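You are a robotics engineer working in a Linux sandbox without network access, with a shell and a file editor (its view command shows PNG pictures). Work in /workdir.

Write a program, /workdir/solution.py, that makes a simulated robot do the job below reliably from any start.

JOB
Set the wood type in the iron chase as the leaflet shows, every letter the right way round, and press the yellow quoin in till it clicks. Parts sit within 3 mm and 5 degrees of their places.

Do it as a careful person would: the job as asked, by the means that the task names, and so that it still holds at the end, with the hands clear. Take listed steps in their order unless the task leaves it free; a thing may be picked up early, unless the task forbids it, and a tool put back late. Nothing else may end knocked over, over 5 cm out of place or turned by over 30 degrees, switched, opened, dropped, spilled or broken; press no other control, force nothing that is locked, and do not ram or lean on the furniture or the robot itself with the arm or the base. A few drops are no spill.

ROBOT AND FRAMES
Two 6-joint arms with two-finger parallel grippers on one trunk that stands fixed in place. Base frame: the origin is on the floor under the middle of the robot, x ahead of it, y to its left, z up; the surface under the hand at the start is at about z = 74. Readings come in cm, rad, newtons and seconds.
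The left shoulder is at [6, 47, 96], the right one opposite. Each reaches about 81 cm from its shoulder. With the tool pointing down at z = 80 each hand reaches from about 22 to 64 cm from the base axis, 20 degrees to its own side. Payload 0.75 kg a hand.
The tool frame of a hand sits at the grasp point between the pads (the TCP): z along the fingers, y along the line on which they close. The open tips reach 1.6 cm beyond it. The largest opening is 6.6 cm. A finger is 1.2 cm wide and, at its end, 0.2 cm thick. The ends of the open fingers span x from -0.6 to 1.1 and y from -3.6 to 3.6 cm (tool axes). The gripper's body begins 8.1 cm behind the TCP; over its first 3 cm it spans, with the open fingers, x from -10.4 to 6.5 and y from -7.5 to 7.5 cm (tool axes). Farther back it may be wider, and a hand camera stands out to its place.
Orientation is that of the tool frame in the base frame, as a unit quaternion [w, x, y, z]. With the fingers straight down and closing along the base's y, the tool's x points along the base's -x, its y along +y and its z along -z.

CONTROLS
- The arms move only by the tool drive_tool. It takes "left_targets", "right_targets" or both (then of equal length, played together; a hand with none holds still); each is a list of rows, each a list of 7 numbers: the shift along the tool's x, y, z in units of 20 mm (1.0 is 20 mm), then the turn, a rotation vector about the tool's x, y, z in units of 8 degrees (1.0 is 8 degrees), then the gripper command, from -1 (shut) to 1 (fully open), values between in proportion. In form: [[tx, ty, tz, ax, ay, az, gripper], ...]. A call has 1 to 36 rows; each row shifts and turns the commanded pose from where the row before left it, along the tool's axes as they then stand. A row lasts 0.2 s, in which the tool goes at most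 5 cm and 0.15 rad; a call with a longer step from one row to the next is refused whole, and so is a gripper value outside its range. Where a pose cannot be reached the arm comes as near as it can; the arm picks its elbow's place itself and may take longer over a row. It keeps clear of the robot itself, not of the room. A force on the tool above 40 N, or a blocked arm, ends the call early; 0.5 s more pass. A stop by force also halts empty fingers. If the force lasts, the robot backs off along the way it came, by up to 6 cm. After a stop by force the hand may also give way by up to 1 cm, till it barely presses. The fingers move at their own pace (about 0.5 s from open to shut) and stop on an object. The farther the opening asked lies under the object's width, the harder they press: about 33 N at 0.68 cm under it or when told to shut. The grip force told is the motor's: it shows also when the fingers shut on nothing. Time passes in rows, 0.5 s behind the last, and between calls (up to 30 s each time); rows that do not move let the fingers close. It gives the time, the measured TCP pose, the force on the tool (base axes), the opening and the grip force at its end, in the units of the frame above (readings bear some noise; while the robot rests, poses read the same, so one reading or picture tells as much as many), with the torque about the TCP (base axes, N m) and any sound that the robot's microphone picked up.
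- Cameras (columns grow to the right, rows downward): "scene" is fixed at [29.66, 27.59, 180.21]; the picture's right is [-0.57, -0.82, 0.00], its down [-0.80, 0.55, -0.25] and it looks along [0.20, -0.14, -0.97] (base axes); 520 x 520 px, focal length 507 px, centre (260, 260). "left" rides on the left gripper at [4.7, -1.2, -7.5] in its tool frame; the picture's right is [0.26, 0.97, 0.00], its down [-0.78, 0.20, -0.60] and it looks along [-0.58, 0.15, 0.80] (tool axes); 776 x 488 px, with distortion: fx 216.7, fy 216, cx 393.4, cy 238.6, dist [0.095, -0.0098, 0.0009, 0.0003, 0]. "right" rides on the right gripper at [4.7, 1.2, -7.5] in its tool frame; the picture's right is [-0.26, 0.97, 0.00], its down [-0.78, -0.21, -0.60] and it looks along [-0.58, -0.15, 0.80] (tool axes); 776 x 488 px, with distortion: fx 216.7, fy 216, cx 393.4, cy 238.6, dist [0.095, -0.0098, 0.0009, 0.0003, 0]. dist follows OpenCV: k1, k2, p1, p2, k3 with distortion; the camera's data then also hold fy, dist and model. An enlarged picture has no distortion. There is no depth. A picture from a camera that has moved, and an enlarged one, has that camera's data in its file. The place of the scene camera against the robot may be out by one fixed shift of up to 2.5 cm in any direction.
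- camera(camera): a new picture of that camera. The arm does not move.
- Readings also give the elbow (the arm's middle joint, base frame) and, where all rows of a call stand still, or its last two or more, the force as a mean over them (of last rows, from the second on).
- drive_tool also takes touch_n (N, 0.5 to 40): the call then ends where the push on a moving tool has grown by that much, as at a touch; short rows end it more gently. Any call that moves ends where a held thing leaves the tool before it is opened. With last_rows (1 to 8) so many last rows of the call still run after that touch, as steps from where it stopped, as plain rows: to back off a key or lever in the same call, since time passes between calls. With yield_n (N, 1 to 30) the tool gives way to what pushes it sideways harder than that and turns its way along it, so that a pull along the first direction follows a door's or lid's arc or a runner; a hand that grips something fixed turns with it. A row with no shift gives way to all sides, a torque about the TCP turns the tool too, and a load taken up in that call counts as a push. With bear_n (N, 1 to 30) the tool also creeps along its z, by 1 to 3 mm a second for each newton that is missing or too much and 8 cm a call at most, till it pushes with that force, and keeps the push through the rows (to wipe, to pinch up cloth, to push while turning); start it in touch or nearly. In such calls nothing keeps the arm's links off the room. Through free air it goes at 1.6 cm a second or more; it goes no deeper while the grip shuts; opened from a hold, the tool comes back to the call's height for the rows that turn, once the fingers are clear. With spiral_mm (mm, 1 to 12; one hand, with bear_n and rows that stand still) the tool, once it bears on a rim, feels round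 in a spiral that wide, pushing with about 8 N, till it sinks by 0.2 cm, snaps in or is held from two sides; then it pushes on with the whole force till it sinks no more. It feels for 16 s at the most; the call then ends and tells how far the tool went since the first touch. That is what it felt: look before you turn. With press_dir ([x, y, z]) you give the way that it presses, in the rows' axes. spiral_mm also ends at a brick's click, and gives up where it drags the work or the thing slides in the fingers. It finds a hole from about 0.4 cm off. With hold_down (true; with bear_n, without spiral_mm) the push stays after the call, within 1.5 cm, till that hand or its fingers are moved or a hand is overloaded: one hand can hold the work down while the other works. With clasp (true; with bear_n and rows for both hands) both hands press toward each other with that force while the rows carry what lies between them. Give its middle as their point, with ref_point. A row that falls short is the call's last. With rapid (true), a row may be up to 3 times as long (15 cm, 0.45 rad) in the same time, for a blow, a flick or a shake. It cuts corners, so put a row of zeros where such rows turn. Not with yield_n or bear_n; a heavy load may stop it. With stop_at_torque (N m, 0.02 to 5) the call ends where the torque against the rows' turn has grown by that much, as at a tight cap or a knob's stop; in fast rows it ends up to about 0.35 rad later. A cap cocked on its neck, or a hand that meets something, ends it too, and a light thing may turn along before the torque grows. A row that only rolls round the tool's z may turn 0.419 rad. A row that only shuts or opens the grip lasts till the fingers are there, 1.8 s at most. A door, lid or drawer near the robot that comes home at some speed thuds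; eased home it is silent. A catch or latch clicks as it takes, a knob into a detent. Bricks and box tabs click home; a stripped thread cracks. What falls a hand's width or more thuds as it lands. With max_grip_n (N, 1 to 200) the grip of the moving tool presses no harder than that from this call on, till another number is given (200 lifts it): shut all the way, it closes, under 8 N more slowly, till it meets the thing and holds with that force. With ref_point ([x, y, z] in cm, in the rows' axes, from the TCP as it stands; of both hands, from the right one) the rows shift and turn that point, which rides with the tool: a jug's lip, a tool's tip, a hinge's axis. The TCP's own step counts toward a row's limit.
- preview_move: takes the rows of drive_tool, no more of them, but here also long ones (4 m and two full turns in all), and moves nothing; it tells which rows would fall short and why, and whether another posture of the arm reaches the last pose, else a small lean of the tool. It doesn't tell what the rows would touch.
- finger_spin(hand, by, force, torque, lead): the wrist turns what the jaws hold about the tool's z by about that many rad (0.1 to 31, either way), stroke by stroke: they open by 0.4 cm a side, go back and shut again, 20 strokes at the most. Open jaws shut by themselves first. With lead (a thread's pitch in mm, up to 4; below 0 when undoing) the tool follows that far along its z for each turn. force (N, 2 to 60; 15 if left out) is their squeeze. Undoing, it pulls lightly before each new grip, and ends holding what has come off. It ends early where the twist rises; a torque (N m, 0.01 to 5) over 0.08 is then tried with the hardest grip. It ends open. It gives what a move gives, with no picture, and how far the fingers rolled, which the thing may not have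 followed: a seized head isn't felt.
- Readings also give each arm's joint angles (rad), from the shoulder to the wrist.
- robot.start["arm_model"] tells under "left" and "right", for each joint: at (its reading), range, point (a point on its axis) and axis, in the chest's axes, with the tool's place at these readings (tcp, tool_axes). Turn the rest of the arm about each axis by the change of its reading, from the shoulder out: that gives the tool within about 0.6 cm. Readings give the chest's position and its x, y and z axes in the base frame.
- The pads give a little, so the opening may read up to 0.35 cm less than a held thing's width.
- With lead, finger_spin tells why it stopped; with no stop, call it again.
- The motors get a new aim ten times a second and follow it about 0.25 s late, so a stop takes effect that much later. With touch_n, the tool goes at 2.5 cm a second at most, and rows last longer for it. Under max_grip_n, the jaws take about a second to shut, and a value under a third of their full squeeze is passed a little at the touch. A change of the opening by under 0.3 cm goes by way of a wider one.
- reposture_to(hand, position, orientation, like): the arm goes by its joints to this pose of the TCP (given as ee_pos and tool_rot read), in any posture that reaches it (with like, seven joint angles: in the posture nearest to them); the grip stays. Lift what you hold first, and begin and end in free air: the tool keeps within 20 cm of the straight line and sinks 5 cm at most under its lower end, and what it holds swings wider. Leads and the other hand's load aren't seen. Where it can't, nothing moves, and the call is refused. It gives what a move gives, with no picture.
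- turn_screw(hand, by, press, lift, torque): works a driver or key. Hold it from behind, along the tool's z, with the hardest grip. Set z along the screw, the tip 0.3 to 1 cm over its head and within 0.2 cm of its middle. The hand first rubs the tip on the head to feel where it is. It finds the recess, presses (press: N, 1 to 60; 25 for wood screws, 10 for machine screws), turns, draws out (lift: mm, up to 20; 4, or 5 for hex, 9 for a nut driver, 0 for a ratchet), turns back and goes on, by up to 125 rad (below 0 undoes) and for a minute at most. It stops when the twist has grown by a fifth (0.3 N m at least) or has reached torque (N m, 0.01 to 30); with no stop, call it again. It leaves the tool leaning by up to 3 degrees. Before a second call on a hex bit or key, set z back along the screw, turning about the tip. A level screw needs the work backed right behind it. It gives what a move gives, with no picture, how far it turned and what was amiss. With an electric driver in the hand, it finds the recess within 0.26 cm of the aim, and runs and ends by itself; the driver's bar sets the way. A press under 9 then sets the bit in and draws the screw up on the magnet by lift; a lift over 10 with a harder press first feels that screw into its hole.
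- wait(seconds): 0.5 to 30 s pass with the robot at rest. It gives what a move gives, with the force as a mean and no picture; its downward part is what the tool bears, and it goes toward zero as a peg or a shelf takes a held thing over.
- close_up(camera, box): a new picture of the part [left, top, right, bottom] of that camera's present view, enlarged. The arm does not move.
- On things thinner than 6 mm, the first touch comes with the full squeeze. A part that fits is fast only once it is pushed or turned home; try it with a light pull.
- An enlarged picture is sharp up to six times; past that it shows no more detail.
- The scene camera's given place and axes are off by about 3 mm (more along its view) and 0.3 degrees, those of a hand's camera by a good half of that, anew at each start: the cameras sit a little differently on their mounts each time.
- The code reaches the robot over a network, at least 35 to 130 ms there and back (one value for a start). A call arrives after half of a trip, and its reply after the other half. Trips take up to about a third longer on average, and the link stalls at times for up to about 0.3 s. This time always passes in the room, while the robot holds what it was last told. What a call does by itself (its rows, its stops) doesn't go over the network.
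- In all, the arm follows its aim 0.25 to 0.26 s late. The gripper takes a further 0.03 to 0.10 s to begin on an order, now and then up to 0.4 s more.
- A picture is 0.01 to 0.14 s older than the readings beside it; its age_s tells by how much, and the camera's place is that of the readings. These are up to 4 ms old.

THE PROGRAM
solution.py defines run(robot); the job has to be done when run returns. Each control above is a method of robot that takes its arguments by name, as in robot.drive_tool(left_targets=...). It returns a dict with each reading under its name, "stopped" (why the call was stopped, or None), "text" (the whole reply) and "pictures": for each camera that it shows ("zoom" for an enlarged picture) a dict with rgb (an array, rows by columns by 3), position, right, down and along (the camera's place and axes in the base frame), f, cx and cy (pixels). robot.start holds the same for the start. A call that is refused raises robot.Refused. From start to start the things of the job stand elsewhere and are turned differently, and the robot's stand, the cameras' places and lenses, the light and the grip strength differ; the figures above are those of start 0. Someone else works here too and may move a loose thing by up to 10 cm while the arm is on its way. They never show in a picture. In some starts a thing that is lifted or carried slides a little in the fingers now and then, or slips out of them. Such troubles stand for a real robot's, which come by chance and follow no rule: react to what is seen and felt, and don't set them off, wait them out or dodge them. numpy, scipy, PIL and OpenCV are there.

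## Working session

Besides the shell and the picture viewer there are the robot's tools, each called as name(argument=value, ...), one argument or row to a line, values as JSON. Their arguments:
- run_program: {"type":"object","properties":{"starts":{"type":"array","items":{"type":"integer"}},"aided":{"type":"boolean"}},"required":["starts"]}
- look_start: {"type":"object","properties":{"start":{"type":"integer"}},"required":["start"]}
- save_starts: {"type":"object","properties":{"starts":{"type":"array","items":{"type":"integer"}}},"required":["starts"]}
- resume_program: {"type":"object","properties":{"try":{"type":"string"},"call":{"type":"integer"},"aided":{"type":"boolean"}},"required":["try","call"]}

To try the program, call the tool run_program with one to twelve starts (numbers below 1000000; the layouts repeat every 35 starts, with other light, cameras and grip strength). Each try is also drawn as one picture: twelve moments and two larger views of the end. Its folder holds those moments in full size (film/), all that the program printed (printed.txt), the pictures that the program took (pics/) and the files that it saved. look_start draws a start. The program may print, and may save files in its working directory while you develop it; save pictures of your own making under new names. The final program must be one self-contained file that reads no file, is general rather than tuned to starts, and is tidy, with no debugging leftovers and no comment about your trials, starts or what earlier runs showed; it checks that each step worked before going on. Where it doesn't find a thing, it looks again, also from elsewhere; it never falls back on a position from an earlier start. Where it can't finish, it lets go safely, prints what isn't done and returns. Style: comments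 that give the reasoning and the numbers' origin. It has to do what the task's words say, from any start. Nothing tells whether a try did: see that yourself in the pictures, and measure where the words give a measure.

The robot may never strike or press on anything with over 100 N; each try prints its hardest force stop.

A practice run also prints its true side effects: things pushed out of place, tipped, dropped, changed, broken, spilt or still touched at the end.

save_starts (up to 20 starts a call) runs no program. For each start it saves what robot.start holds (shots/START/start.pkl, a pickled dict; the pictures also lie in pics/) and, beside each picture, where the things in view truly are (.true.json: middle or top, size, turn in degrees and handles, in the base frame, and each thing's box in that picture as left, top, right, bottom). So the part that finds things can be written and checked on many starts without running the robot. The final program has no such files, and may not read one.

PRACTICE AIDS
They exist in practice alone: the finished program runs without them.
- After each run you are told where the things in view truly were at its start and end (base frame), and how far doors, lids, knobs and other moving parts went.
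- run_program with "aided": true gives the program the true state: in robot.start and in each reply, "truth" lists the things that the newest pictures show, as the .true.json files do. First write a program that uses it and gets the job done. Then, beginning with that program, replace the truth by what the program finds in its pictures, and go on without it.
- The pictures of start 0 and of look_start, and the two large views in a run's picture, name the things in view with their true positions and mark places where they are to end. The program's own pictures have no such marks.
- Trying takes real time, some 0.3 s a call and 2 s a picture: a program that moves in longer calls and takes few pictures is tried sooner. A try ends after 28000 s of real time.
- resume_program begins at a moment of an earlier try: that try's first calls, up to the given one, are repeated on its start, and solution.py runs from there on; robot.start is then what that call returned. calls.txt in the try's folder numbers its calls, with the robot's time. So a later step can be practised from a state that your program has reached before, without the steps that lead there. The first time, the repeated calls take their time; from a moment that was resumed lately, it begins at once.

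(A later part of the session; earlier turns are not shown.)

```bash
cd /workdir; sed -n 1300,1640p solution.py
```

```text
# What is known of the bench, and how pictures keep it true.
# ======================================================================================

TILE = 28.0     # cm across an enlarged picture of the scene camera: about 18 pixels to the cm
SURE, LIKELY, DOUBTFUL = 0.75, 0.6, 0.42    # shares of matching edge points; a wrong letter gets 0.3 to 0.65


class Scene:
    def __init__(self, robot):
        self.robot, self.parts = robot, []
        self.eye = None         # the scene camera's pose
        self.leaflet = None
        self.stale = False      # whether something is known to have got away
        self.leads = []         # spots where the scene camera shows wood that it can't make out
        CHASE.T = pose()

    def bodies(self, *left_out):
        return [body for body in (BENCH, CHASE, *self.parts) if body not in left_out]

    def missing(self):
        """The kinds of which fewer have been found than the leaflet lists."""
        return [kind for kind in KINDS.values() if self.surplus(kind) < 0]

    def surplus(self, kind):
        return sum(part.kind is kind for part in self.parts) - sum(place.kind is kind for place in PLACES)

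    def in_sight(self, view, spots):
        """Those spots that a view shows steeply enough, and not on the leaflet, whose pictures are
        coloured like the parts themselves."""
        far = np.inf if view.T is self.eye else 1.8 * view.T[2, 3]
        return [spot for spot in spots if self.leaflet.depth(spot) < -1 and length(spot - view.T[:3, 3]) < far]

    def admit(self, part):
        """Adds a part unless its spot is taken. Of too many of one kind, the least certain is dropped."""
        if all(other.distance(part.middle) > 0.3 for other in self.parts):
            self.parts.append(part)
            if self.surplus(part.kind) > 0:
                self.parts.remove(min((p for p in self.parts if p.kind is part.kind),
                                      key=lambda p: p.match + 0.2 * p.by_hand + 0.5 * p.upright))

    def forget(self, part):
        self.parts.remove(part)
        self.stale = True

    # ---- the scene camera ------------------------------------------------------------

    def enlarge(self, plain, point, width):
        """An enlarged picture, width cm across, about a point."""
        half = min(width * plain.scale(point), plain.width) / 2
        middle = np.clip(plain.pixels(point), half, np.array([plain.width, plain.height]) - half)
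        box = [float(v) for v in (*(middle - half), *(middle + half))]
        view = View.of(self.robot.close_up(camera="scene", box=box)["pictures"]["zoom"])
        view.T = plain.T
        return view

    def find_chase(self, hint=None):
        """Finds the green mat with the chase on it. Where to begin is taken from hint, a hand's view in
        the base frame, if there is one. Returns the pose of the robot's base, or None."""
        plain = View.of(self.robot.camera(camera="scene")["pictures"]["scene"])
        given, first, middle = plain.T, hint or plain, pose((46, 0, MAT_HEIGHT))    # of the arms' reach
        first.T = inv(middle) @ first.T
        plain.T = inv(middle @ find_mat(first)) @ given
        wide = self.enlarge(plain, np.array([-4.5, 0, 0]), 76)
        if hint:
            aim_view(wide, [BENCH, CHASE], [], np.array([4, 4, 1, 0.005, 0.005, 0.1]))
        # Seen from a metre away, a slight tilt and a shift look alike, so the given tilt is kept.
        for reaches, expected in (((14, 10, 6), 2), ((4, 3), 1)):
            freedom = {wide: np.array([expected] * 3 + [0.005, 0.005, 0.02 * expected]),
                       CHASE: freedom_of(0.03, 0.1, True)}
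            matches = fit(wide, [BENCH, CHASE], freedom, reaches)[0]
        if matches.get(BENCH, UNSEEN)[0] < DOUBTFUL:
            return None
        self.eye = plain.T = wide.T
        self.leaflet = find_leaflet(plain)
        base = self.eye @ inv(given)
        heading = rot(EZ * rotvec(base[:3, :3])[2])
        chase = inv(base)[:3, 3] * (1, 1, 0) + EZ * MAT_HEIGHT
        return pose(-heading @ chase, heading)

    def survey(self):
        """With the arms parked: checks the known parts and seeks the others. What a hand has seen is
        kept even if it doesn't show, as it may be hidden from here. Returns such parts."""
        plain = View.of(self.robot.camera(camera="scene")["pictures"]["scene"])
        plain.T, tiles = self.eye, []
        wanted = [part.middle for part in self.parts] + self.in_sight(plain, block_spots(plain, self.bodies()))

        def closer(point, radius):
            around = point + radius * np.vstack([np.eye(3)[:2], -np.eye(3)[:2]])
            around = np.vstack([around[plain.shows(around)], point])
            for tile in tiles:
                if tile.shows(around, 0).all():
                    return tile
            # A new picture leans toward the other things that are to be seen.
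            near = np.array([p for p in wanted + [point] if length(p - point) < 0.7 * TILE])
            lean = near.mean(0) - point
            tiles.append(self.enlarge(plain, point + unit(lean) * min(length(lean), TILE / 2 - radius - 1), TILE))
            return tiles[-1]

        self.check_chase(plain, closer)
        unseen = [part for part in self.parts if not self.confirm(part, closer)]
        self.parts = [part for part in self.parts if part.by_hand or part not in unseen]
        self.detect(plain, closer)
        self.leads = [spot for spot in self.in_sight(plain, block_spots(plain, self.bodies(), True))
                      if all(length((spot - part.middle)[:2]) > 1.5 for part in self.parts)][:4]
        self.stale = False
        return [part for part in unseen if part in self.parts]

    def confirm(self, part, closer):
        """Whether a part is still there. The hands' cameras measure better, so its pose is
        changed only if it has clearly moved."""
        radius, others = part.kind.half[1] + 2.5, self.bodies(part)
        close, twin = closer(part.middle, radius).window(part.middle, 18, 2 * radius + 2), Part(part.kind, part.T)
        least, twin.flat = min(LIKELY, part.match - 0.25), part.flat
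        part.seen = fit_one(close, twin, others, freedom_of(0.15, 2, part.flat), (5, 3))[0]
        if part.seen < least:
            twin.T = part.T
            part.seen = refine(close, twin, others, (6, 4, 3))
        if part.seen >= least and length((twin.middle - part.middle)[:2]) > 0.3:
            part.T, part.flat = twin.T, twin.flat
        return part.seen >= least

    def check_chase(self, plain, closer):
        """Makes sure that the chase is where it was, or seeks it anew on the mat."""
        before = CHASE.T
        for _ in range(2):
            if self.follow_chase(closer(CHASE.T[:3, 3], 12), [])[0] > LIKELY:
                return
            self.move_chase(find_gap(plain))
        self.move_chase(before)

    def move_chase(self, T):
        """What lies in the chase goes along with it."""
        for part in self.parts:
            if beyond_opening(part.middle) < 0:
                part.T = T @ inv(CHASE.T) @ part.T
        CHASE.T = T

    def follow_chase(self, view, hand):
        before = CHASE.T
        found = self.refit(view, CHASE, self.bodies(CHASE) + hand, True)
        T, CHASE.T = CHASE.T, before
        self.move_chase(T)
        return found

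    def detect(self, view, closer, hand=()):
        """Adds the parts that a view shows. closer gives the best picture of a point."""
        def known():
            return self.bodies() + list(hand)

        def consider(part, least):
            if part is not None and min(part.match, part.purity) > (LIKELY if hand else least):
                part.by_hand = bool(hand)
                self.admit(part)

        # Packed type is hard to make out afresh, so what is missing is first sought at its place.
        for place in PLACES:
            part, radius = Part(place.kind, place.T), place.kind.half[1] + 2.5
            if (self.surplus(part.kind) < 0 and view.shows(apply(part.T, part.kind.corners)).sum() > 3
                    and all(other.distance(part.middle) > 0.3 for other in self.parts)):
                close = closer(part.middle, radius).window(part.middle, 18, 2 * radius + 2)
                share, count = fit_one(close, part, known(), freedom_of(0.15, 2, True), (5, 3))
                part.match, part.flat = share * (count > 40), True
                part.purity = coverage(close, warmth(close, known(), part.kind.colour), part)[1]
                consider(part, LIKELY)
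        for kind in self.missing():
            for T in bar_spots(view, known(), kind) if kind.long else ():
                if self.surplus(kind) < 0 and self.in_sight(view, [T[:3, 3]]):
                    consider(match_bar(closer(T[:3, 3], 10.5), T, kind, known()), 0.55)
        # First all letters compete for each spot. What is left over must be one of those still missing,
        # and may be in poor light.
        for first in (True, False):
            tried = []
            while len(tried) < (40 if first else 10) and (wanted := [kind for kind in self.missing() if not kind.long]):
                spots = [spot for spot in self.in_sight(view, block_spots(view, known(), not first))
                         if all(length(spot - old) > 1 for old in tried)]
                if not spots:
                    break
                for spot in spots if first else spots[:1]:
                    tried.append(spot)
                    if all(length((spot - part.middle)[:2]) > 1.5 for part in self.parts):
                        part = self.identify(closer(spot, 4.5), spot, known(), BLOCKS if first else wanted)
                        consider(part, LIKELY if first else DOUBTFUL)

    @staticmethod
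    def identify(view, spot, known, kinds):
        best = None
        for turns, leans in ((UPRIGHT, UPRIGHT), (UPRIGHT, LEANS), (ON_SIDE, UPRIGHT)):
            if best is None or min(best.match, best.purity) < 0.8:
                part = match_block(view, spot, known, kinds, turns, leans)
                best = part if best is None or part is not None and part.score > best.score else best
        return best

    # ---- the hands' cameras ----------------------------------------------------------

    def look(self, arm, *subjects):
        """Takes a picture from a hand. It improves the arm's calibration and the poses of the load, of the
        things nearby and of subjects, which may have moved more than the others.
        Returns the view and whether the bench was recognised."""
        view, rough = arm.photograph(), arm.blur() > 1.5 * DEG
        recognised, chase_shows = self.align(view, arm, subjects, rough)
        if chase_shows and not recognised and not rough:
            # Either the chase has been pushed, or the arm isn't where it is thought to be.
            pushed = self.follow_chase(view, arm.bodies()[:2])[0] > SURE
            recognised = self.align(view, arm, subjects + (CHASE,), not pushed)[0]
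        hand = arm.bodies()[:2]
        if recognised and CHASE in subjects:
            self.follow_chase(view, hand)
        if arm.load is not None:
            self.follow_load(view, arm, self.bodies(arm.load) + hand)
        for part in subjects:
            if part is not CHASE:
                self.follow_part(view, part, self.bodies(part) + hand)
        return view, recognised

    def align(self, view, arm, subjects, rough):
        """Fits a hand's view together with the things in it, and teaches the arm where it truly is.
        Returns whether the bench was recognised, and whether much of the chase should show."""
        expected, carried = view.T, arm.bodies()
        spread = 3 * arm.camera_spread() + freedom_of(0.1, 0.4)
        if rough:
            spread = freedom_of(2, 4.5) * (1, 1, 0.5, 1, 1, 1)
            aim_view(view, self.bodies(arm.load), carried, spread)
        near = [part for part in self.parts if part is not arm.load
                and length(part.middle - view.T[:3, 3]) < 26 + part.kind.half[1]
                and view.shows(apply(part.T, part.kind.corners)).sum() > 4]
        before = {body: body.T for body in (CHASE, *near)}
        play = 0.15 if CHASE in subjects else 0.03
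        freedom = {view: spread, CHASE: freedom_of(play, 3 * play, True),
                   **{part: freedom_of(0.06, 1, part.flat) for part in near}}
        reaches = (12, 6, 3) if rough or CHASE in subjects or arm.blur() > 0.4 * DEG else (6, 3)
        matches, covariances = fit(view, self.bodies(arm.load) + carried, freedom, reaches, carried)
        shares, counts = np.transpose([matches.get(body, UNSEEN) for body in (BENCH, CHASE)])
        # A wide search may settle on the edges of shadows, so it has to match better.
        recognised = counts.sum() > 50 and shares @ counts > LIKELY * counts.sum()
        recognised &= not rough or counts[1] > 100 and shares[1] > SURE
        if recognised:
            arm.see(offset(view.T, expected), 4 * covariances[view] + np.diag(freedom_of(0.02, 0.07) ** 2))
        for body, T in before.items():
            share, count = matches.get(body, UNSEEN)
            self.stale |= recognised and body not in subjects and count > 80 and share < 0.25
            if not recognised or share < LIKELY:
                body.T = T
        view.T = arm.tool @ arm.lens
        return recognised, counts[1] > 150

    @staticmethod
    def refit(view, body, others, flat=False):
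        """Fits a body, with a wider search if it isn't found at once. Returns its match."""
        start, best = body.T, (-1, 0, body.T)
        for reaches, freedom in (((8, 5, 3), (0.2, 4)), ((30, 20, 12, 6, 3), (0.5, 12))):
            body.T = start
            freedom = freedom_of(freedom[0] / 2, freedom[1] / 8, True) if flat else freedom_of(*freedom)
            found = fit_one(view, body, others, freedom, reaches)
            best = max(best, (*found, body.T), key=lambda result: result[0])
            if best[0] > SURE or not found[1]:
                break
        body.T = best[2] if best[0] > (LIKELY if flat else DOUBTFUL) else start
        return best[:2]

    def follow_load(self, view, arm, others):
        arm.load.seen = self.refit(view, arm.load, others)[0]
        arm.seat = inv(arm.tool) @ arm.load.T

    def follow_part(self, view, part, others):
        """Fits a part that lies somewhere, or forgets it if it should show and doesn't."""
        before = part.T
        part.seen, count = self.refit(view, part, others)
        if count < 25:
            part.T = before
            return
        reading = part if part.kind.long else self.reread(view, part, others)
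        for each in (part, reading):
            each.T, each.seen, each.match, each.by_hand = reading.T, reading.seen, reading.seen, True
        if reading.kind is not part.kind:
            self.forget(part)
            return self.admit(reading)
        if part.seen < DOUBTFUL:
            return self.forget(part)
        # One picture tells the distance of a bar and the tilt of anything poorly. But whatever a part can
        # lean on is 0.9 cm high at least, so one that seems to lie nearly flat does. And a bar that lay
        # flat before is taken to lie so still, unless that matches clearly worse.
        laid = Part(part.kind, turned(part.T, tilt_of(part.T), part.middle))
        bottom, ray = part.kind.bottom(laid.T), part.middle - view.T[:3, 3]
        hover = bottom - support(np.r_[part.middle[:2], bottom], [b for b in others if isinstance(b, Part)], -0.3)
        slope = np.abs(part.T[2, :3] - laid.T[2, :3]) * 2 * part.kind.half
        nearly = slope.max() < 0.55 and abs(hover) < (0.5 if part.kind.long else 0.35)
        part.flat = nearly or part.flat and part.kind.long
        if part.flat:
            laid.T = shifted(laid.T, -ray * hover / ray[2])
            share = fit_one(view, laid, others, freedom_of(0.2, 3, True), (5, 3))[0]
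            part.flat = nearly or share > part.seen - 0.15
            part.T = laid.T if part.flat else part.T

    def reread(self, view, part, others):
        """Makes sure from near by which letter a block bears and which way round it lies.
        Returns the best reading; the one so far is given up only for one that is clearly better."""
        def fitted(kind, T):
            rival = Part(kind, T)
            rival.seen = self.refit(view, rival, others)[0] * (not shows_ink(view, rival, others))
            return rival

        def merit(reading):
            if reading.kind is part.kind:
                return reading.seen + 0.05 * (length(reading.step_from(part.T)[3:]) < 45 * DEG)
            # Without its letter in sight, a block can't be told from the others of about its width.
            return reading.seen - 0.2 * (unit(view.T[:3, 3] - reading.middle) @ reading.T[:3, 2] < 0.25)

        readings = [part]
        part.seen *= not shows_ink(view, part, others)
        if (part.seen < SURE or not part.upright) and (rival := self.identify(view, part.middle, others, BLOCKS)):
            readings.append(fitted(rival.kind, rival.T))
        # Many edges of a letter are the same upside down, so both ways are fitted from the best pose.
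        best = None
        while best is not (best := max(readings, key=merit)):
            if best.kind.fold == 1 and best.seen > DOUBTFUL and len(readings) < 4:
                readings.append(fitted(best.kind, best.T @ pose(R=rot(EZ * np.pi))))
        return best if best.seen > LIKELY else part

    def find_fingers(self, arm, view):
        """Teaches an empty arm where its camera sits, from where its fingers show."""
        hand = arm.bodies()
        before = [finger.T for finger in hand]
        freedom = {finger: freedom_of(0.3, 0.01) for finger in hand}
        matches = fit(view, self.bodies() + hand, freedom, (14, 8, 5, 3))[0]
        if all(matches.get(finger, UNSEEN)[0] > LIKELY for finger in hand):
            shift = np.mean([(inv(T) @ finger.T)[:3, 3] for finger, T in zip(hand, before)], 0)
            arm.learn(np.eye(24)[18:21], -shift, 0.05 ** 2 * np.eye(3))

# ======================================================================================
# Choosing grasps. The far corners of the table and of the chase are reached only with the
# hand leaning toward its shoulder, and a hand can lean only about the line on which it
# closes. Where no one grasp serves both ends, the part is put down in between.
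# Costs are in rough units of risk; what can't be done costs infinitely much.
# ======================================================================================

REGRASP = 3.0
SPARE = 0.5         # between a part and each open finger
PAD_GIVE = 0.15     # a held part is about this much wider than the gap reads
NUDGE = 1.0         # N with which a part is laid against another; the chase slides from about 3 N on
LET_GO = 0.12       # a part is released this far above the ground, the scatter of the arm's height
```

```bash
cd /workdir; sed -n 1940,2440p solution.py
```

```text
EMPTY = 0.6     # a smaller gap holds nothing: the thinnest part measures 1.1 cm


class Stuck(Exception):
    """The job can't be finished."""


def leaning(leans):
    """Orientations of the tool that lean by these angles in any direction, with any roll."""
    return np.array([rot(rot(EZ * heading * DEG) @ EY * lean * DEG) @ rot(EZ * roll * DEG) @ DOWN
                     for heading in range(0, 360, 30) for lean in leans for roll in range(0, 360, 30)])


class Job:
    def __init__(self, robot):
        self.scene, self.arms = Scene(robot), [Arm(robot, "left"), Arm(robot, "right")]
        self.side, self.order = 1, []       # the way along y that rows are packed, and the places in turn
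        self.place = None                   # the one that is being worked on
        self.upset = self.surveyed = False  # whether the last round failed; whether this one began with a survey
        self.searches = self.presses = 0    # those in a row that were in vain
        self.inspections = 0

    # ---- getting about ---------------------------------------------------------------

    def room(self):
        """The height at which a hand passes over everything, and the leaflet."""
        held = [arm.load for arm in self.arms]
        tops = [part.kind.top(part.T) for part in self.scene.parts if part not in held]
        return max(tops + [BED_Z + BLOCK_HEIGHT]) + 1.3, self.scene.leaflet

    def relief(self, *left_out):
        return Relief([part for part in self.scene.parts if part not in left_out], self.scene.leaflet)

    def park(self, but=None):
        for arm in self.arms:
            if arm is not but:
                arm.park(*self.room())

    def hover(self, arm, T):
        """Brings an arm above the tool pose T, with the other one out of the way."""
        self.park(but=arm)
        arm.unpark()
        arm.travel(arm.raised(T, self.room()[0]), *self.room())

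    def rise(self, arm):
        arm.slide(arm.raised(arm.tool, self.room()[0]), stride=0.8)

    def lower(self, arm, T, point):
        """Comes down on the tool pose T, stopping on the way to make up for the joints' sticking.
        Returns how far a point of the tool ends from where it should."""
        def miss(goal):
            return apply(arm.tool, point) - apply(goal, point)

        above = shifted(T, EZ * max(miss(T)[2], 0))
        if length(miss(above)) > 0.25:
            arm.slide(above)
        arm.slide(T, stride=0.5)
        for _ in range(2):
            if length(miss(T)) > 0.2 and miss(T)[2] < 0.6:
                arm.slide(T)
        return miss(T)

    # ---- getting ready ---------------------------------------------------------------

    def prepare(self):
        for arm in self.arms:
            arm.anchor()
            arm.park(*self.room())
        base = self.scene.find_chase()
        for arm in [None] + 2 * self.arms:
            if base is None:
                base = self.scene.find_chase(arm and self.glance(arm))
        if base is None:
            raise Stuck("the chase wasn't found")
        for arm in self.arms:
            arm.start_afresh(base)
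        # Rows are packed away from the nearer shoulder: the hand then leans over the empty part of a row,
        # and the last block, which is the hardest, is the easiest to reach.
        self.side = 1 if base[1, 3] > 0 else -1
        self.order = sorted(PLACES, key=lambda place: (place.step, -self.side * place.in_chase[1, 3]))
        self.scene.stale = True

    def glance(self, arm):
        """A hand's view over the table, from a height that is safe before anything on it is known."""
        arm.unpark()
        view = arm.photograph()
        arm.park(*self.room())
        return view

    def calibrate(self, arm):
        """Looks at the chase and the mat from changing postures, each lower than the last as trust grows."""
        # An arm that is calibrated already knows best where the robot stands.
        arm.start_afresh(next((other.stand for other in self.arms if other.calibrated), arm.base))
        toward, relief, good = unit(apply(arm.stand, arm.shoulder) * (1, 1, 0)), self.relief(), 0
        # Each posture: how far from the chase toward the shoulder, the lean and the roll.
        postures = ((0, 20, 90), (8, 35, -90), (3, 30, 180), (20, 10, 0), (-3, 30, -90), (12, 15, 90))
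        for k, (away, lean, roll) in enumerate(2 * postures):
            spot, tilt = away * toward + EZ * max(11 - 3 * good, 6), rot(np.cross(EZ, toward) * lean * DEG)
            tools = np.array([pose(spot + nearer * toward, tilt @ rot(EZ * (roll * arm.side + turn) * DEG) @ DOWN)
                              for nearer in range(0, 30, 2) for turn in (0, 35, -35)])
            usable = crowding(shifted(tools, -2.5 * EZ), FULL_GAP, relief, posture(arm, tools)) < 1.5
            if usable.any():
                self.hover(arm, tools[usable.argmax()])
                view, recognised = self.scene.look(arm)
                if recognised:
                    self.scene.find_fingers(arm, view)
                    good += 1
            if good == 6 or k - good > 3 and good < 3:
                break
        arm.calibrated = good > 3
        if not arm.calibrated:
            raise Setback(f"the {arm.name} hand's camera doesn't recognise the chase")

    def survey(self):
        self.park()
        self.inspect(self.scene.survey())

    def peek(self, spot, number, *subjects):
        """Looks at a spot with whichever hand gets there best, from a side that changes with number.
        Returns the arm and its view, or None if neither gets near."""
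        turns, relief = leaning((5, 25, 45)), self.relief()
        tools = np.concatenate([pose(spot, turns) @ pose(-EZ * distance) for distance in (9, 14, 20)])
        liking = 0.5 * tools[:, :3, 0] @ rot(EZ * 2.4 * number) @ EX + 0.1 * length(tools[:, :3, 3] - spot)
        costs = np.array([crowding(tools, FULL_GAP, relief, posture(arm, tools) + liking) + arm.parked
                          for arm in self.arms])
        which, k = np.unravel_index(costs.argmin(), costs.shape)
        if not np.isfinite(costs.min()):
            return None
        arm = self.arms[which]
        arm.opening = FULL_GAP
        self.hover(arm, tools[k])
        return arm, self.scene.look(arm, *subjects)[0]

    def inspect(self, parts):
        """Takes a second look, from elsewhere, at parts that don't seem to lie as they should."""
        self.inspections += 1
        while parts:
            near = [part for part in parts if length(part.middle - parts[0].middle) < 5]
            for part in near:
                part.checked, part.flat = True, part.flat or part.kind.long
            self.peek(parts[0].middle, self.inspections, *near)
            parts = [part for part in parts if part not in near and part in self.scene.parts]

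    def search(self, whole_table=True):
        """Seeks with the hands' cameras what the scene camera doesn't find: where it shows something
        like wood, in the chase, and then all over the table."""
        spots = self.scene.leads + [apply(CHASE.T, (0, y, 1)) for y in (-4, 4)]
        for k, x in enumerate((-17, -3, 11, 25) if whole_table else ()):
            spots += [np.array([x, y * (-1) ** k, 0.0]) for y in range(-48, 49, 16)]
        for spot in spots:
            if self.scene.missing() and (sight := self.peek(spot, self.searches)):
                arm, view = sight
                self.scene.detect(view, lambda point, radius: view, arm.bodies())
        self.searches = self.searches + 1 if self.scene.missing() else 0

    # ---- taking and putting ----------------------------------------------------------

    def take(self, route):
        """Picks up the route's part, and returns the arm that holds it."""
        part, arm = route.part, None
        # A look may change the plan, but only twice: of two grasps about as good, each can seem the better.
        for _ in range(3):
            cost, best, hold, width = route.grasp()
            if not np.isfinite(cost):
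                raise Setback(f"no grasp is left on {part.kind.name}")
            if best is arm and arm.is_over(part.T @ hold):
                break
            arm = best
            arm.opening = min(width + 2, FULL_GAP)
            self.hover(arm, part.T @ hold)
            self.scene.look(arm, part)
            if part not in self.scene.parts:
                raise Setback(f"{part.kind.name} isn't where it was")
            if self.scene.stale and not self.surveyed:
                raise Setback(f"something has been moved near {part.kind.name}")
            route.relief = self.relief(part)
        T = part.T @ hold
        if not arm.is_over(T):
            raise Setback(f"{part.kind.name} doesn't keep its place")
        gaps = np.minimum(width + 2 * np.array([1.0, 0.75, SPARE]), FULL_GAP)
        gap = gaps[np.argmin(crowding(np.array([T] * 3), gaps, route.relief, np.array([0, 0.5, 1.0])))]
        if gap < arm.opening:
            arm.grip(gap)
        part.failed.append(hold)
        miss = self.lower(arm, T, TIP)
        if miss[2] > 0.35 or length(miss) > 0.6:
            raise Setback(f"the fingers didn't get down beside {part.kind.name}")
        arm.grip(0)
        if arm.gap < EMPTY:
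            raise Setback(f"the fingers closed on nothing at {part.kind.name}")
        arm.load, arm.seat, part.flat, part.checked = part, self.seat_of(arm, part), False, False
        arm.taken_at = arm.tool, part.kind.bottom(part.T)
        self.rise(arm)
        self.scene.look(arm)
        part.failed.pop()
        return arm

    @staticmethod
    def seat_of(arm, part):
        """Where the closing fingers have brought a part: between them, and square to them if the gap says so."""
        seat, boxes = inv(arm.tool) @ part.T, part.kind.boxes[:2 if part.kind.long else 1]
        middle, half = min(boxes, key=lambda box: box_distance(apply(inv(seat), TIP) - box[0], box[1]))
        seat = shifted(seat, -apply(seat, middle)[1] * EY)
        axis = np.abs(seat[1, :3]).argmax()
        if arm.gap < 2 * half[axis] + 0.15:
            seat = turned(seat, turn_between(seat[:3, axis] * np.sign(seat[1, axis]), EY), TIP)
        return seat

    def put(self, route, arm, place):
        """Puts the arm's load at its place or, failing that, somewhere from which it can get there."""
        part = arm.load

        def plan(firm):
            if arm.gap < EMPTY:
                raise Setback(f"{part.kind.name} has slipped out")
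            route.relief = self.relief(part)
            route.berth = place and Berth(place, self.side, route.relief)
            square = np.abs(arm.seat[1, :3]).max() > np.cos(6 * DEG)
            way = route.way_down(arm, firm and square and part.seen > DOUBTFUL)
            if way is None:
                raise Setback(f"there is nowhere to put {part.kind.name}")
            return way

        for attempt in range(5):
            for looks in range(3):
                way = plan(attempt < 3)
                if (looks or attempt) and arm.is_over(way[0][0] @ inv(arm.seat)):
                    break
                self.hover(arm, way[0][0] @ inv(arm.seat))
                self.scene.look(arm)
            if self.go_in(arm, way):
                return self.let_go(arm)
            self.rise(arm)
            self.scene.look(arm)
        raise Setback(f"{part.kind.name} can't be put down")

    def go_in(self, arm, way):
        """Takes the load along a way. Returns False if it has landed on something."""
        middle = arm.seat[:3, 3]
        for k, (T, force) in enumerate(way):
            goal = T @ inv(arm.seat)
            if k == 0:
                self.lower(arm, goal, middle)
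            else:
                arm.slide(goal, stride=0.25, force=force, free=False)
            miss = apply(arm.tool, middle) - T[:3, 3]
            if abs(miss[2]) > 0.25:
                arm.slide(goal, stride=0.25, force=force - EZ * (miss[2] > 0), free=False)
                miss = apply(arm.tool, middle) - T[:3, 3]
            if miss[2] > 0.45:
                return False
        return True

    def let_go(self, arm):
        part = arm.load
        if arm.force.any():
            # Relaxed first, or the soft wrist would spring forward as the fingers open.
            arm.follow([arm.q], force=0.2 * arm.force, free=False)
        part.T = arm.tool @ arm.seat
        part.T = turned(part.T, tilt_of(part.T), part.middle)
        part.T = shifted(part.T, EZ * (ground(*part.middle[:2]) - part.kind.bottom(part.T)))
        arm.load = None
        arm.grip(arm.gap + PAD_GIVE + 2 * SPARE)
        self.rise(arm)
        self.scene.look(arm, part, CHASE)

    def put_back(self, arm):
        """Where the load was taken from is the one spot that is sure to be free and within reach."""
        T, bottom = arm.taken_at
        self.hover(arm, T)
        self.scene.look(arm)
        T = shifted(T, EZ * max(bottom + LET_GO - arm.load.kind.bottom(T @ arm.seat), 0))
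        self.lower(arm, T, TIP)
        self.let_go(arm)

    def carry(self, route, place=None):
        self.put(route, self.take(route), place)

    # ---- pushing ---------------------------------------------------------------------

    def push(self, part, target, way, at):
        """Pushes a part along way to its target pose with the closed fingertips, which meet it at
        the distance at from its middle. Returns False if there is no room for them."""
        across, outline = np.cross(EZ, way), hand_points(0)
        corners = apply(target, SIGNS * part.kind.half)
        face, top = (corners @ way).min(), corners[:, 2].max()
        stroke = face - (apply(part.T, SIGNS * part.kind.half) @ way).min() + 0.45
        turns = leaning((12, 24, 36, 46))
        best, with_part, without = (np.inf,), self.relief(), self.relief(part)
        for height in BED_Z + np.array([0.35, 0.8, 1.35]):
            points = apply(pose(R=turns), outline)
            rise = height - points[:, :10, 2].min(1)
            # The foremost point that is lower than the part's top is the one that meets it.
            foremost = np.where(points[..., 2] + rise[:, None] < top, points @ way, -np.inf).argmax(1)
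            lead = points[np.arange(len(turns)), foremost]
            ends = pose(np.outer(face - lead @ way, way) + np.outer(target[:3, 3] @ across + at - lead @ across, across)
                        + np.outer(rise, EZ), turns)
            starts, extra = shifted(ends, -stroke * way), np.where(height > top - 0.5, np.inf, lead[:, 2] + rise)
            for arm in self.arms:
                costs = crowding(ends, 0, without, posture(arm, shifted(ends, 0.3 * way)) + extra)
                costs = crowding(starts, 0, with_part, costs)
                k = costs.argmin()
                best = min(best, (costs[k] + arm.parked, arm, starts[k], ends[k]), key=lambda option: option[0])
        if not np.isfinite(best[0]):
            return False
        _, arm, start, end = best
        arm.opening = 0
        self.hover(arm, start)
        if self.lower(arm, start, TIP)[2] < 0.4:
            arm.slide(end, stride=0.3, free=False)
            arm.slide(end, force=SHOVE * way, free=False)
            arm.slide(shifted(end, -0.35 * way), free=False)
            step = offset(target, part.T)
            part.T = moved(part.T, np.r_[way * (step[:3] @ way), step[3:]])
        # The fingers open for the camera only once they are out, or they would wedge the rows apart.
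        self.rise(arm)
        arm.grip(2.0)
        part.checked = False
        self.scene.look(arm, part, CHASE)
        return True

    # ---- the leaflet's steps ---------------------------------------------------------

    @staticmethod
    def is_docked(part, place):
        """Whether a part lies on the bed, the right way round, at its place or short of it."""
        if part.kind is not place.kind:
            return False
        step = part.step_from(place.T)
        return (-3.2 < step[0] < 0.5 and abs(step[1]) < 0.8 and step[2] < 0.45
                and length(step[3:5]) < 8 * DEG and abs(step[5]) < 15 * DEG)

    def assign(self):
        """For each place in turn, the part that is docked there or None."""
        return [(place, next((part for part in self.scene.parts if self.is_docked(part, place)), None))
                for place in self.order]

    def advance(self):
        """Does the next thing that is to be done."""
        if not self.order:
            self.prepare()
        self.surveyed = self.scene.stale
        if self.scene.stale:
            self.survey()
            if self.scene.stale:
                return
        for arm in self.arms[::self.side]:
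            if not arm.calibrated:
                return self.calibrate(arm)
            arm.clicked = False
        if self.scene.missing() and not self.searches:
            return self.search()
        loose, docked = list(self.scene.parts), self.assign()
        # A strip that is pushed takes all before it along.
        behind = max((place.step for place, part in docked if part and part.kind.name == "strip"), default=0)
        for self.place, part in docked:
            if part is None:
                return self.fill_place(self.place, loose)
            loose.remove(part)
            if part.kind.name == "quoin":
                return self.lock(part)
            if self.place.step >= behind and self.push_home(part, self.place):
                return

    def push_home(self, part, place):
        """Pushes a part that is short of its place or askew; an askew one where it lags. Returns whether it did."""
        step, half = part.step_from(place.T), part.kind.half[1]
        if -step[0] + abs(step[5]) * half < 0.25 + 0.03 * place.step or part.pushes > 2:
            return False
        part.pushes += 1
        target = CHASE.T @ shifted(moved(inv(CHASE.T) @ part.T, -step), step[1] * EY)
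        return self.push(part, target, CHASE.T[:3, 0], np.clip(12 * step[5], -0.5, 0.5) * half)

    def fill_place(self, place, loose):
        """Brings a part to a place, after all that doesn't belong before it has been taken out of the chase."""
        inside = [part for part in loose if beyond_opening(apply(part.T, part.kind.corners)).min() < 0.5]
        if not all(part.checked for part in inside):
            return self.inspect(inside)
        candidates = [part for part in loose if part.kind is place.kind]
        if not candidates:
            if self.searches > 2:
                raise Stuck(f"{place.kind.name} wasn't found")
            self.survey()
            return self.search()
        part = min(candidates, key=lambda part: (part not in inside, length(part.middle)))
        for other in inside:
            if other is not part:
                return self.fetch(other, None, loose)
        self.fetch(part, place, loose)

    def fetch(self, part, place, loose):
        """Takes a part to a place, or out of the way; first a neighbour, if that is what hinders it."""
        def route_without(*others):
            relief = self.relief(part, *others)
            return Route(self.arms, part, relief, place and Berth(place, self.side, relief))

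        part.pushes, route = 0, route_without()
        if np.isfinite(route.grasp()[0]):
            return self.carry(route, place)
        others = sorted((other for other in loose if other is not part), key=lambda other: other.distance(part.middle))
        for n in range(1, 4):
            if np.isfinite(route_without(*others[:n]).grasp()[0]):
                return self.fetch(others[n - 1], None, others)
        if part.checked:
            raise Stuck(f"no grasp was found for {part.kind.name}")
        self.inspect([part])

    def lock(self, quoin):
        """Presses the quoin's knob straight down with the closed fingertips, harder and harder till it clicks."""
        self.presses += 1
        if self.presses % 3 == 0:
            return self.fetch(quoin, self.place, [quoin])       # it may sit badly, so it is put in anew
        turns, relief = leaning((0, 8, 16, 24)), self.relief(quoin)

        def tools():
            return pose(apply(quoin.T, EZ * (quoin.kind.half[2] + KNOB[2])), turns) @ pose(-TIP)

        costs = np.array([crowding(tools(), 0, relief, posture(arm, tools())) + 0.3 * arm.parked for arm in self.arms])
        which, k = np.unravel_index((costs + np.abs(turns[:, :, 1] @ quoin.T[:3, 1])).argmin(), costs.shape)
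        if not np.isfinite(costs[which, k]):
            raise Stuck("the quoin's knob is out of reach")
        arm = self.arms[which]
        arm.opening = 4.0
        self.hover(arm, tools()[k])
        self.scene.look(arm, quoin, CHASE)
        if quoin not in self.scene.parts or not self.is_docked(quoin, self.place):
            raise Setback("the quoin isn't where it was")
        arm.grip(0)
        self.lower(arm, tools()[k], TIP)
        # Against something firm the wrist reads up to three times the force aimed at; 40 N would stop it.
        for force in (3, 5, 7, 9, 11, 13):
            if not arm.clicked:
                arm.follow([arm.joints(tools()[k])] * 3, force=-force * EZ, free=False)
        arm.follow([arm.q] * 3, free=False)
        self.rise(arm)
        if not arm.clicked:
            raise Setback("the quoin didn't click")

    @property
    def locked(self):
        return self.place is not None and self.place.kind.name == "quoin" and any(arm.clicked for arm in self.arms)

    # ---- the whole -------------------------------------------------------------------

    def recover(self):
        """After a setback: lifts the hand clear, and puts down what it still holds."""
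        for arm in self.arms:
            if not arm.parked:
                self.rise(arm)
                arm.anchor()
            if arm.load is not None and arm.gap < EMPTY:
                self.scene.forget(arm.load)
                arm.load = None
            if arm.load is not None:
                self.put_back(arm)
        self.scene.stale, self.upset = True, False

    def work(self):
        for _ in range(ROUNDS):
            try:
                if self.upset:
                    self.recover()
                if self.locked:
                    return
                self.advance()
            except Setback as reason:
                print("Setback:", reason)
                self.upset = True
        raise Stuck("too many steps have failed")

    def withdraw(self):
        """Leaves the hands empty and parked, and looks the bench over once more."""
        for _ in range(4):
            try:
                if self.upset or any(arm.load is not None for arm in self.arms):
                    self.recover()
                if self.order:
                    self.survey()
                if self.locked and self.scene.missing():
                    self.search(whole_table=False)
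                return self.park()
            except Setback:
                self.upset = True

    def report(self):
        """What is left undone."""
        # The chase has only 2 mm to spare each way, so whatever lies in it with the quoin in is near enough.
        undone = [f"{place.kind.name} (step {place.step + 2} of the leaflet) isn't seen at its place"
                  for place, part in self.assign() if part is None]
        return undone + ([] if self.locked else ["the quoin hasn't clicked" if self.order else "nothing is set"])


def run(robot):
    job = Job(robot)
    try:
        job.work()
    except Stuck as reason:
        print("Giving up:", reason)
    job.withdraw()
    undone = job.report()
    print("Not done: " + "; ".join(undone) if undone else "Done: the type is set and the quoin has clicked.")
```

```bash
cd /workdir; ls runs/036_start232 runs/036_start232/pics | head -40; tail -15 runs/036_start232/calls.txt; cat runs/036_start232/printed.txt; cat dev/wrapper.py; cat build.sh; ls src
```

```text
runs/036_start232:
calls.txt
film
film.png
pics
printed.txt
solution.py

runs/036_start232/pics:
000_left.json
000_left.png
000_right.json
000_right.png
000_scene.json
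000_scene.png
006_scene.json
006_scene.png
007_zoom.json
007_zoom.png
008_scene.json
008_scene.png
009_zoom.json
009_zoom.png
010_zoom.json
010_zoom.png
011_zoom.json
011_zoom.png
012_zoom.json
012_zoom.png
013_zoom.json
013_zoom.png
018_zoom.json
018_zoom.png
022_zoom.json
022_zoom.png
025_zoom.json
025_zoom.png
029_zoom.json
029_zoom.png
032_zoom.json
547 1096.7 s drive_tool
548 1098.1 s drive_tool
549 1098.2 s close_up
550 1103.3 s drive_tool
551 1103.3 s close_up
552 1104.7 s drive_tool
553 1106.3 s drive_tool
554 1107.7 s drive_tool
555 1109.0 s drive_tool
556 1110.2 s drive_tool
557 1117.0 s drive_tool
558 1119.8 s drive_tool
559 1119.9 s camera
560 1120.0 s close_up
561 1120.7 s close_up
Not done: I (step 6 of the leaflet) isn't seen at its place
import sys; sys.path.insert(0,'/workdir/dev')
import os; os.environ['OMP_NUM_THREADS']='1'
import importlib
def run(robot): importlib.import_module(open('/workdir/dev/which').read().strip()).run(robot)
#!/bin/bash
cd /workdir; cat src/[a-z]_*.py > dev/sol.py
a_geometry.py
b_things.py
c_vision.py
d_search.py
e_kinematics.py
f_arm.py
g_scene.py
h_planner.py
i_job.py
```

```bash
cd /workdir; sed -n 1,280p solution.py
```

```text
"""Sets the wood type in the iron chase and locks it with the quoin.

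The leaflet's order is: the first row against the wall with the red bar, a strip, the second
row, a strip, the third row, and the quoin, which is pressed in till it clicks.

The parts have 2 mm to spare in the chase, while the fingertips may lie a centimetre from where
they are read. So everything is measured against the bench itself: a model of the mat, the chase
and the parts is drawn into each picture and fitted to it. The scene camera tells roughly what
lies where. A hand's camera checks each grasp, each load and each part that has been set, and
every one of its pictures also refines that arm's calibration. The rest is left to touch: a part
comes down clear of its neighbours and is then laid against them.

Lengths are in cm, angles in rad unless multiplied by DEG, and forces in N.
"""
import itertools

import cv2
import numpy as np
from scipy.spatial.transform import Rotation

# ======================================================================================
# Geometry. Poses are 4 x 4 matrices; most helpers also take stacks of them.
# ======================================================================================

EX, EY, EZ = np.eye(3)
DEG = np.pi / 180
SIGNS = np.array(list(itertools.product((-1, 1), repeat=3)))


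def rot(vector):
    vector = np.array(vector, float)
    return Rotation.from_rotvec(vector.reshape(-1, 3)).as_matrix().reshape(vector.shape + (3,))


def rotvec(R):
    return Rotation.from_matrix(R.reshape(-1, 3, 3)).as_rotvec().reshape(R.shape[:-1])


def length(v):
    return np.linalg.norm(v, axis=-1)


def unit(v):
    return v / np.maximum(length(v), 1e-9)[..., None]


def pose(p=(0, 0, 0), R=np.eye(3)):
    T = np.zeros(np.broadcast_shapes(np.shape(p)[:-1], R.shape[:-2]) + (4, 4))
    T[..., :3, :3], T[..., :3, 3], T[..., 3, 3] = R, p, 1
    return T


def inv(T):
    R = T[..., :3, :3].swapaxes(-1, -2)
    return pose(-(R @ T[..., :3, 3:])[..., 0], R)


def apply(T, points):
    points = np.asarray(points)
    if T.ndim == 2:
        return points @ T[:3, :3].T + T[:3, 3]
    return points @ T[..., :3, :3].swapaxes(-1, -2) + T[..., None, :3, 3]


def shifted(T, shift):
    return pose(T[..., :3, 3] + shift, T[..., :3, :3])


def turned(T, turn, about):
    return pose(about, rot(turn)) @ shifted(T, -np.asarray(about, float))


def moved(T, step):
    """T after a shift step[:3] and a turn step[3:] about its own origin, in world axes."""
    return pose(T[:3, 3] + step[:3], rot(step[3:]) @ T[:3, :3])


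def offset(T, T0):
    """The step that takes T0 to T."""
    return np.r_[T[:3, 3] - T0[:3, 3], rotvec(T[:3, :3] @ T0[:3, :3].T)]


def turn_between(a, b):
    """The rotation vector that takes the direction a to b."""
    axis = np.cross(a, b)
    return unit(axis) * np.arctan2(length(axis), np.dot(a, b))


def box_distance(points, half):
    """Signed distance of points from a box about the origin."""
    d = np.abs(points) - half
    return length(np.maximum(d, 0)) + np.minimum(d.max(-1), 0)


# ======================================================================================
# The things of the job. The world frame has its origin on the mat where the middle of the
# chase lies at first, x toward the red bar and z up. Sizes (cm) were measured in pictures.
# ======================================================================================

UNKNOWN, TABLE, MAT, RIM, IRON, IRON_SIDE, BED, RED, YELLOW, WOOD, INK, BROWN, HAND = range(13)
PALETTE = np.array([
    (100, 100, 100), (115, 115, 115), (62, 95, 72), (195, 155, 105), (88, 88, 90), (35, 35, 36),
    (165, 165, 165), (165, 60, 60), (210, 170, 65), (175, 125, 72), (66, 62, 60), (125, 84, 60),
    (30, 30, 30)])

MAT_HEIGHT = 74.9                       # above the floor: the table and a board of 0.9
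TABLE_Z, BED_Z, WALL_Z = -0.9, 0.3, 1.5
BOARD = (-20.5, 11.5, -32.0, 32.0)      # x from, x to, y from, y to
INNER_X, INNER_Y, WALL = 7.7, 8.3, 1.38  # half sizes of the chase's opening; its wall's width
BLOCK_DEPTH, BLOCK_HEIGHT, RELIEF = 3.4, 2.3, 0.3
STRIP = (1.7, 16.4, 1.15)
QUOIN, KNOB = (1.6, 16.4, 1.1), (1.1, 3.2, 1.1)
BEVEL = 0.02                            # rounded edges make a block look this much smaller
QUOIN_X = -6.85                         # the middle of the yellow band

# The leaflet's rows as the robot sees them, from the far wall on and from left to right.
ROWS = ("YRREM", "*DNA*", "THGIRB")

# For each block: its width, then the outline of its (mirrored) letter and of the holes in
# it, as pairs of right and up in 0.1 mm.
LETTERS = {
    "A": (3.6, "-158 -149 -99 -149 -79 -96 79 -96 99 -149 158 -149 43 149 -43 149", "-56 -41 0 104 56 -41"),
    "B": (2.9, "123 -149 123 149 -17 149 -93 110 -93 15 -120 -6 -120 -110 -46 -149",
          "66 39 -5 39 -36 63 -10 93 66 93", "66 -92 -29 -92 -64 -76 -64 -46 -38 -18 66 -18"),
    "D": (2.8, "117 -149 117 149 -39 149 -117 108 -117 -108 -39 -149",
          "61 -93 -33 -93 -61 -69 -61 69 -33 93 61 93"),
    "E": (2.7, "113 -149 113 149 -111 149 -111 93 56 93 56 28 -75 28 -75 -28 56 -28 56 -93 -111 -93 -111 -149"),
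    "G": (3.1, "-131 66 -78 66 -32 93 31 93 76 66 76 -62 30 -92 -25 -92 -71 -71 -71 -47 3 -47 3 10 -131 10 "
               "-131 -103 -43 -149 43 -149 131 -100 131 100 43 149 -43 149 -131 108"),
    "H": (3.25, "-139 -149 -84 -149 -84 -29 84 -29 84 -149 139 -149 139 149 84 149 84 29 -84 29 -84 149 -139 149"),
    "I": (1.6, "-28 -149 28 -149 28 149 -28 149"),
    "M": (4.4, "-198 -149 -141 -149 -141 78 0 -82 141 78 141 -149 198 -149 198 149 122 149 0 5 -122 149 -198 149"),
    "N": (3.2, "-139 -149 -75 -149 81 55 81 -149 139 -149 139 149 75 149 -81 -55 -81 149 -139 149"),
    "R": (3.0, "127 -149 127 149 -48 149 -125 109 -123 5 -45 -33 -136 -149 -69 -149 31 -33 72 -33 72 -149",
          "72 24 -35 24 -71 42 -71 74 -38 93 72 93"),
    "T": (2.55, "-27 -149 27 -149 27 92 105 92 105 149 -105 149 -105 92 -27 92"),
    "Y": (3.3, "-28 -149 28 -149 28 -17 146 149 84 149 0 29 -84 149 -146 149 -28 -17"),
    "*": (3.4, "149 0 66 27 105 105 27 66 0 149 -27 66 -105 105 -66 27 -149 0 -66 -27 -105 -105 -27 -66 "
               "0 -149 27 -66 105 -105 66 -27"),
}
# How many turns about the vertical leave a part looking the same.
FOLD = {"H": 2, "I": 2, "N": 2, "*": 4, "strip": 2, "quoin": 2}


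def rect(x0, x1, y0, y1):
    return [(x0, y0), (x1, y0), (x1, y1), (x0, y1)]


def centred(size):
    return rect(-size[0] / 2, size[0] / 2, -size[1] / 2, size[1] / 2)


def level(loops, z, colour):
    """One level face. An outline runs counter-clockwise and a hole clockwise."""
    return [([[(x, y, z) for x, y in loop] for loop in loops], colour)]


def prism(loops, z0, z1, colour, side=None):
    faces = level(loops, z1, colour) + level([loop[::-1] for loop in loops], z0, colour)
    for loop in loops:
        for a, b in zip(loop, loop[1:] + loop[:1]):
            faces.append(([[(*a, z0), (*b, z0), (*b, z1), (*a, z1)]], side or colour))
    return faces


class Shape:
    """Coloured flat faces, with points along their edges for finding them in a picture."""

    def __init__(self, faces, spacing=0.2):
        self.loops = [[np.array(loop, float) for loop in loops] for loops, _ in faces]
        self.colours = np.array([colour for _, colour in faces])
        outlines = [loops[0] for loops in self.loops]
        self.normals = unit(np.array([np.cross(v, np.roll(v, -1, 0)).sum(0) for v in outlines]))
        self.anchors = np.array([v[0] for v in outlines])
        low, high = np.vstack(outlines).min(0), np.vstack(outlines).max(0)
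        self.corners = (low + high + SIGNS * (high - low)) / 2
        edges = []
        for face, loops in enumerate(self.loops):
            for loop in loops:
                for a, b in zip(loop, np.roll(loop, -1, 0)):
                    n = max(1, round(length(b - a) / spacing))
                    edges += [(*(a + (b - a) * (k + 0.5) / n), *unit(b - a), face) for k in range(n)]
        edges = np.array(edges)
        self.points, self.directions = edges[:, :3], edges[:, 3:6]
        self.faces = edges[:, 6].astype(int)


class Body:
    def __init__(self, shape, T):
        self.shape, self.T = shape, T


class Kind:
    """One sort of part. Its frame is in the middle of its box, with the axes of the world
    when it lies at its place. boxes holds the middle and half size of each solid piece."""

    def __init__(self, name):
        self.name, self.fold = name, FOLD.get(name, 1)
        self.long = name not in LETTERS
        self.marks = []
        if self.long:
            size, self.colour = (STRIP, BROWN) if name == "strip" else (QUOIN, YELLOW)
        else:
            width, *outlines = LETTERS[name]
            size, self.colour = (BLOCK_DEPTH, width, BLOCK_HEIGHT - RELIEF), WOOD
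            pairs = [np.array(text.split(), float).reshape(-1, 2) / 100 for text in outlines]
            self.marks, rise = [[(up, -right) for right, up in loop] for loop in pairs], RELIEF
        if name == "quoin":
            self.marks, rise = [centred(KNOB)], KNOB[2]
        self.half = np.array(size) / 2
        top = self.half[2]
        faces = prism([centred(2 * (self.half - BEVEL * (not self.long)))], -top, top, self.colour)
        self.boxes = [(np.zeros(3), self.half)]
        if self.marks:
            faces += prism(self.marks, top, top + rise, RED if name == "*" else INK)
            self.boxes.append((EZ * (top + rise / 2), np.r_[np.abs(self.marks[0]).max(0), rise / 2]))
        self.shape = Shape(faces)
        self.corners = np.vstack([middle + SIGNS * half for middle, half in self.boxes])
        # A bare strip is also the same upside down.
        self.likes = [rot(EZ * 2 * np.pi * k / self.fold) for k in range(self.fold)]
        if name == "strip":
            self.likes += [R @ rot(EY * np.pi) for R in self.likes]

    def bottom(self, T):
        return apply(T, self.corners)[..., 2].min(-1)

    def top(self, T):
        return apply(T, self.corners)[..., 2].max(-1)


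KINDS = {name: Kind(name) for name in (*LETTERS, "strip", "quoin")}
BLOCKS = [KINDS[name] for name in LETTERS]


class Place:
    """Where a part belongs. step is the leaflet's order of rows, strips and quoin."""

    def __init__(self, name, x, y, step):
        self.kind, self.step = KINDS[name], step
        self.in_chase = pose((x, y, BED_Z + self.kind.half[2]))

    @property
    def T(self):
        return CHASE.T @ self.in_chase


def lay_out_places():
    places, x = [], INNER_X
    for number, row in enumerate(ROWS):
        if number:
            places.append(Place("strip", x - STRIP[0] / 2, 0, 2 * number - 1))
            x -= STRIP[0]
        y = STRIP[1] / 2
        for letter in row:
            width = LETTERS[letter][0]
            places.append(Place(letter, x - BLOCK_DEPTH / 2, y - width / 2, 2 * number))
            y -= width
        x -= BLOCK_DEPTH
    return places + [Place("quoin", QUOIN_X, 0, 5)]


OPENING, CHASE_OUTLINE = centred((2 * INNER_X, 2 * INNER_Y)), centred((2 * (INNER_X + WALL), 2 * (INNER_Y + WALL)))

# The table and the mat on its board stay where they are. The chase lies loose on the mat.
BENCH = Body(Shape(level([rect(-60, 60, -90, 90)], TABLE_Z, TABLE)
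                   + prism([rect(*BOARD)], TABLE_Z, -0.02, RIM)
                   + level([rect(*np.add(BOARD, (0.38, -0.38, 0.36, -0.36)))], 0, MAT), spacing=0.4), pose())
CHASE = Body(Shape(prism([CHASE_OUTLINE, OPENING[::-1]], 0, WALL_Z - 0.03, IRON, IRON_SIDE)
                   + level([OPENING], BED_Z, BED)
                   + level([rect(8.0, 8.8, -5.0, 5.0)], WALL_Z - 0.02, RED)
                   + level([rect(-7.44, -6.26, -7.87, 7.87)], BED_Z + 0.02, YELLOW), spacing=0.3), pose())

# A finger in the tool's frame, with the inner side of its tip at y = 0. Each cross-section
# holds z, x from, x to, inner y and outer y.
FINGER = ((1.68, -0.1, 0.94, 0.0, 0.15), (-3.15, -1.78, 1.94, 0.46, 2.17), (-4.6, -2.6, 2.6, 0.47, 2.45),
          (-5.4, -2.8, 2.85, 0.48, 2.5), (-8.1, -2.1, 2.1, 0.5, 2.55))
TIP, TIP_HALF = np.array([0.42, 0, 1.68]), 0.52      # between the fingers' ends; half their width


def finger_rings(side):
```

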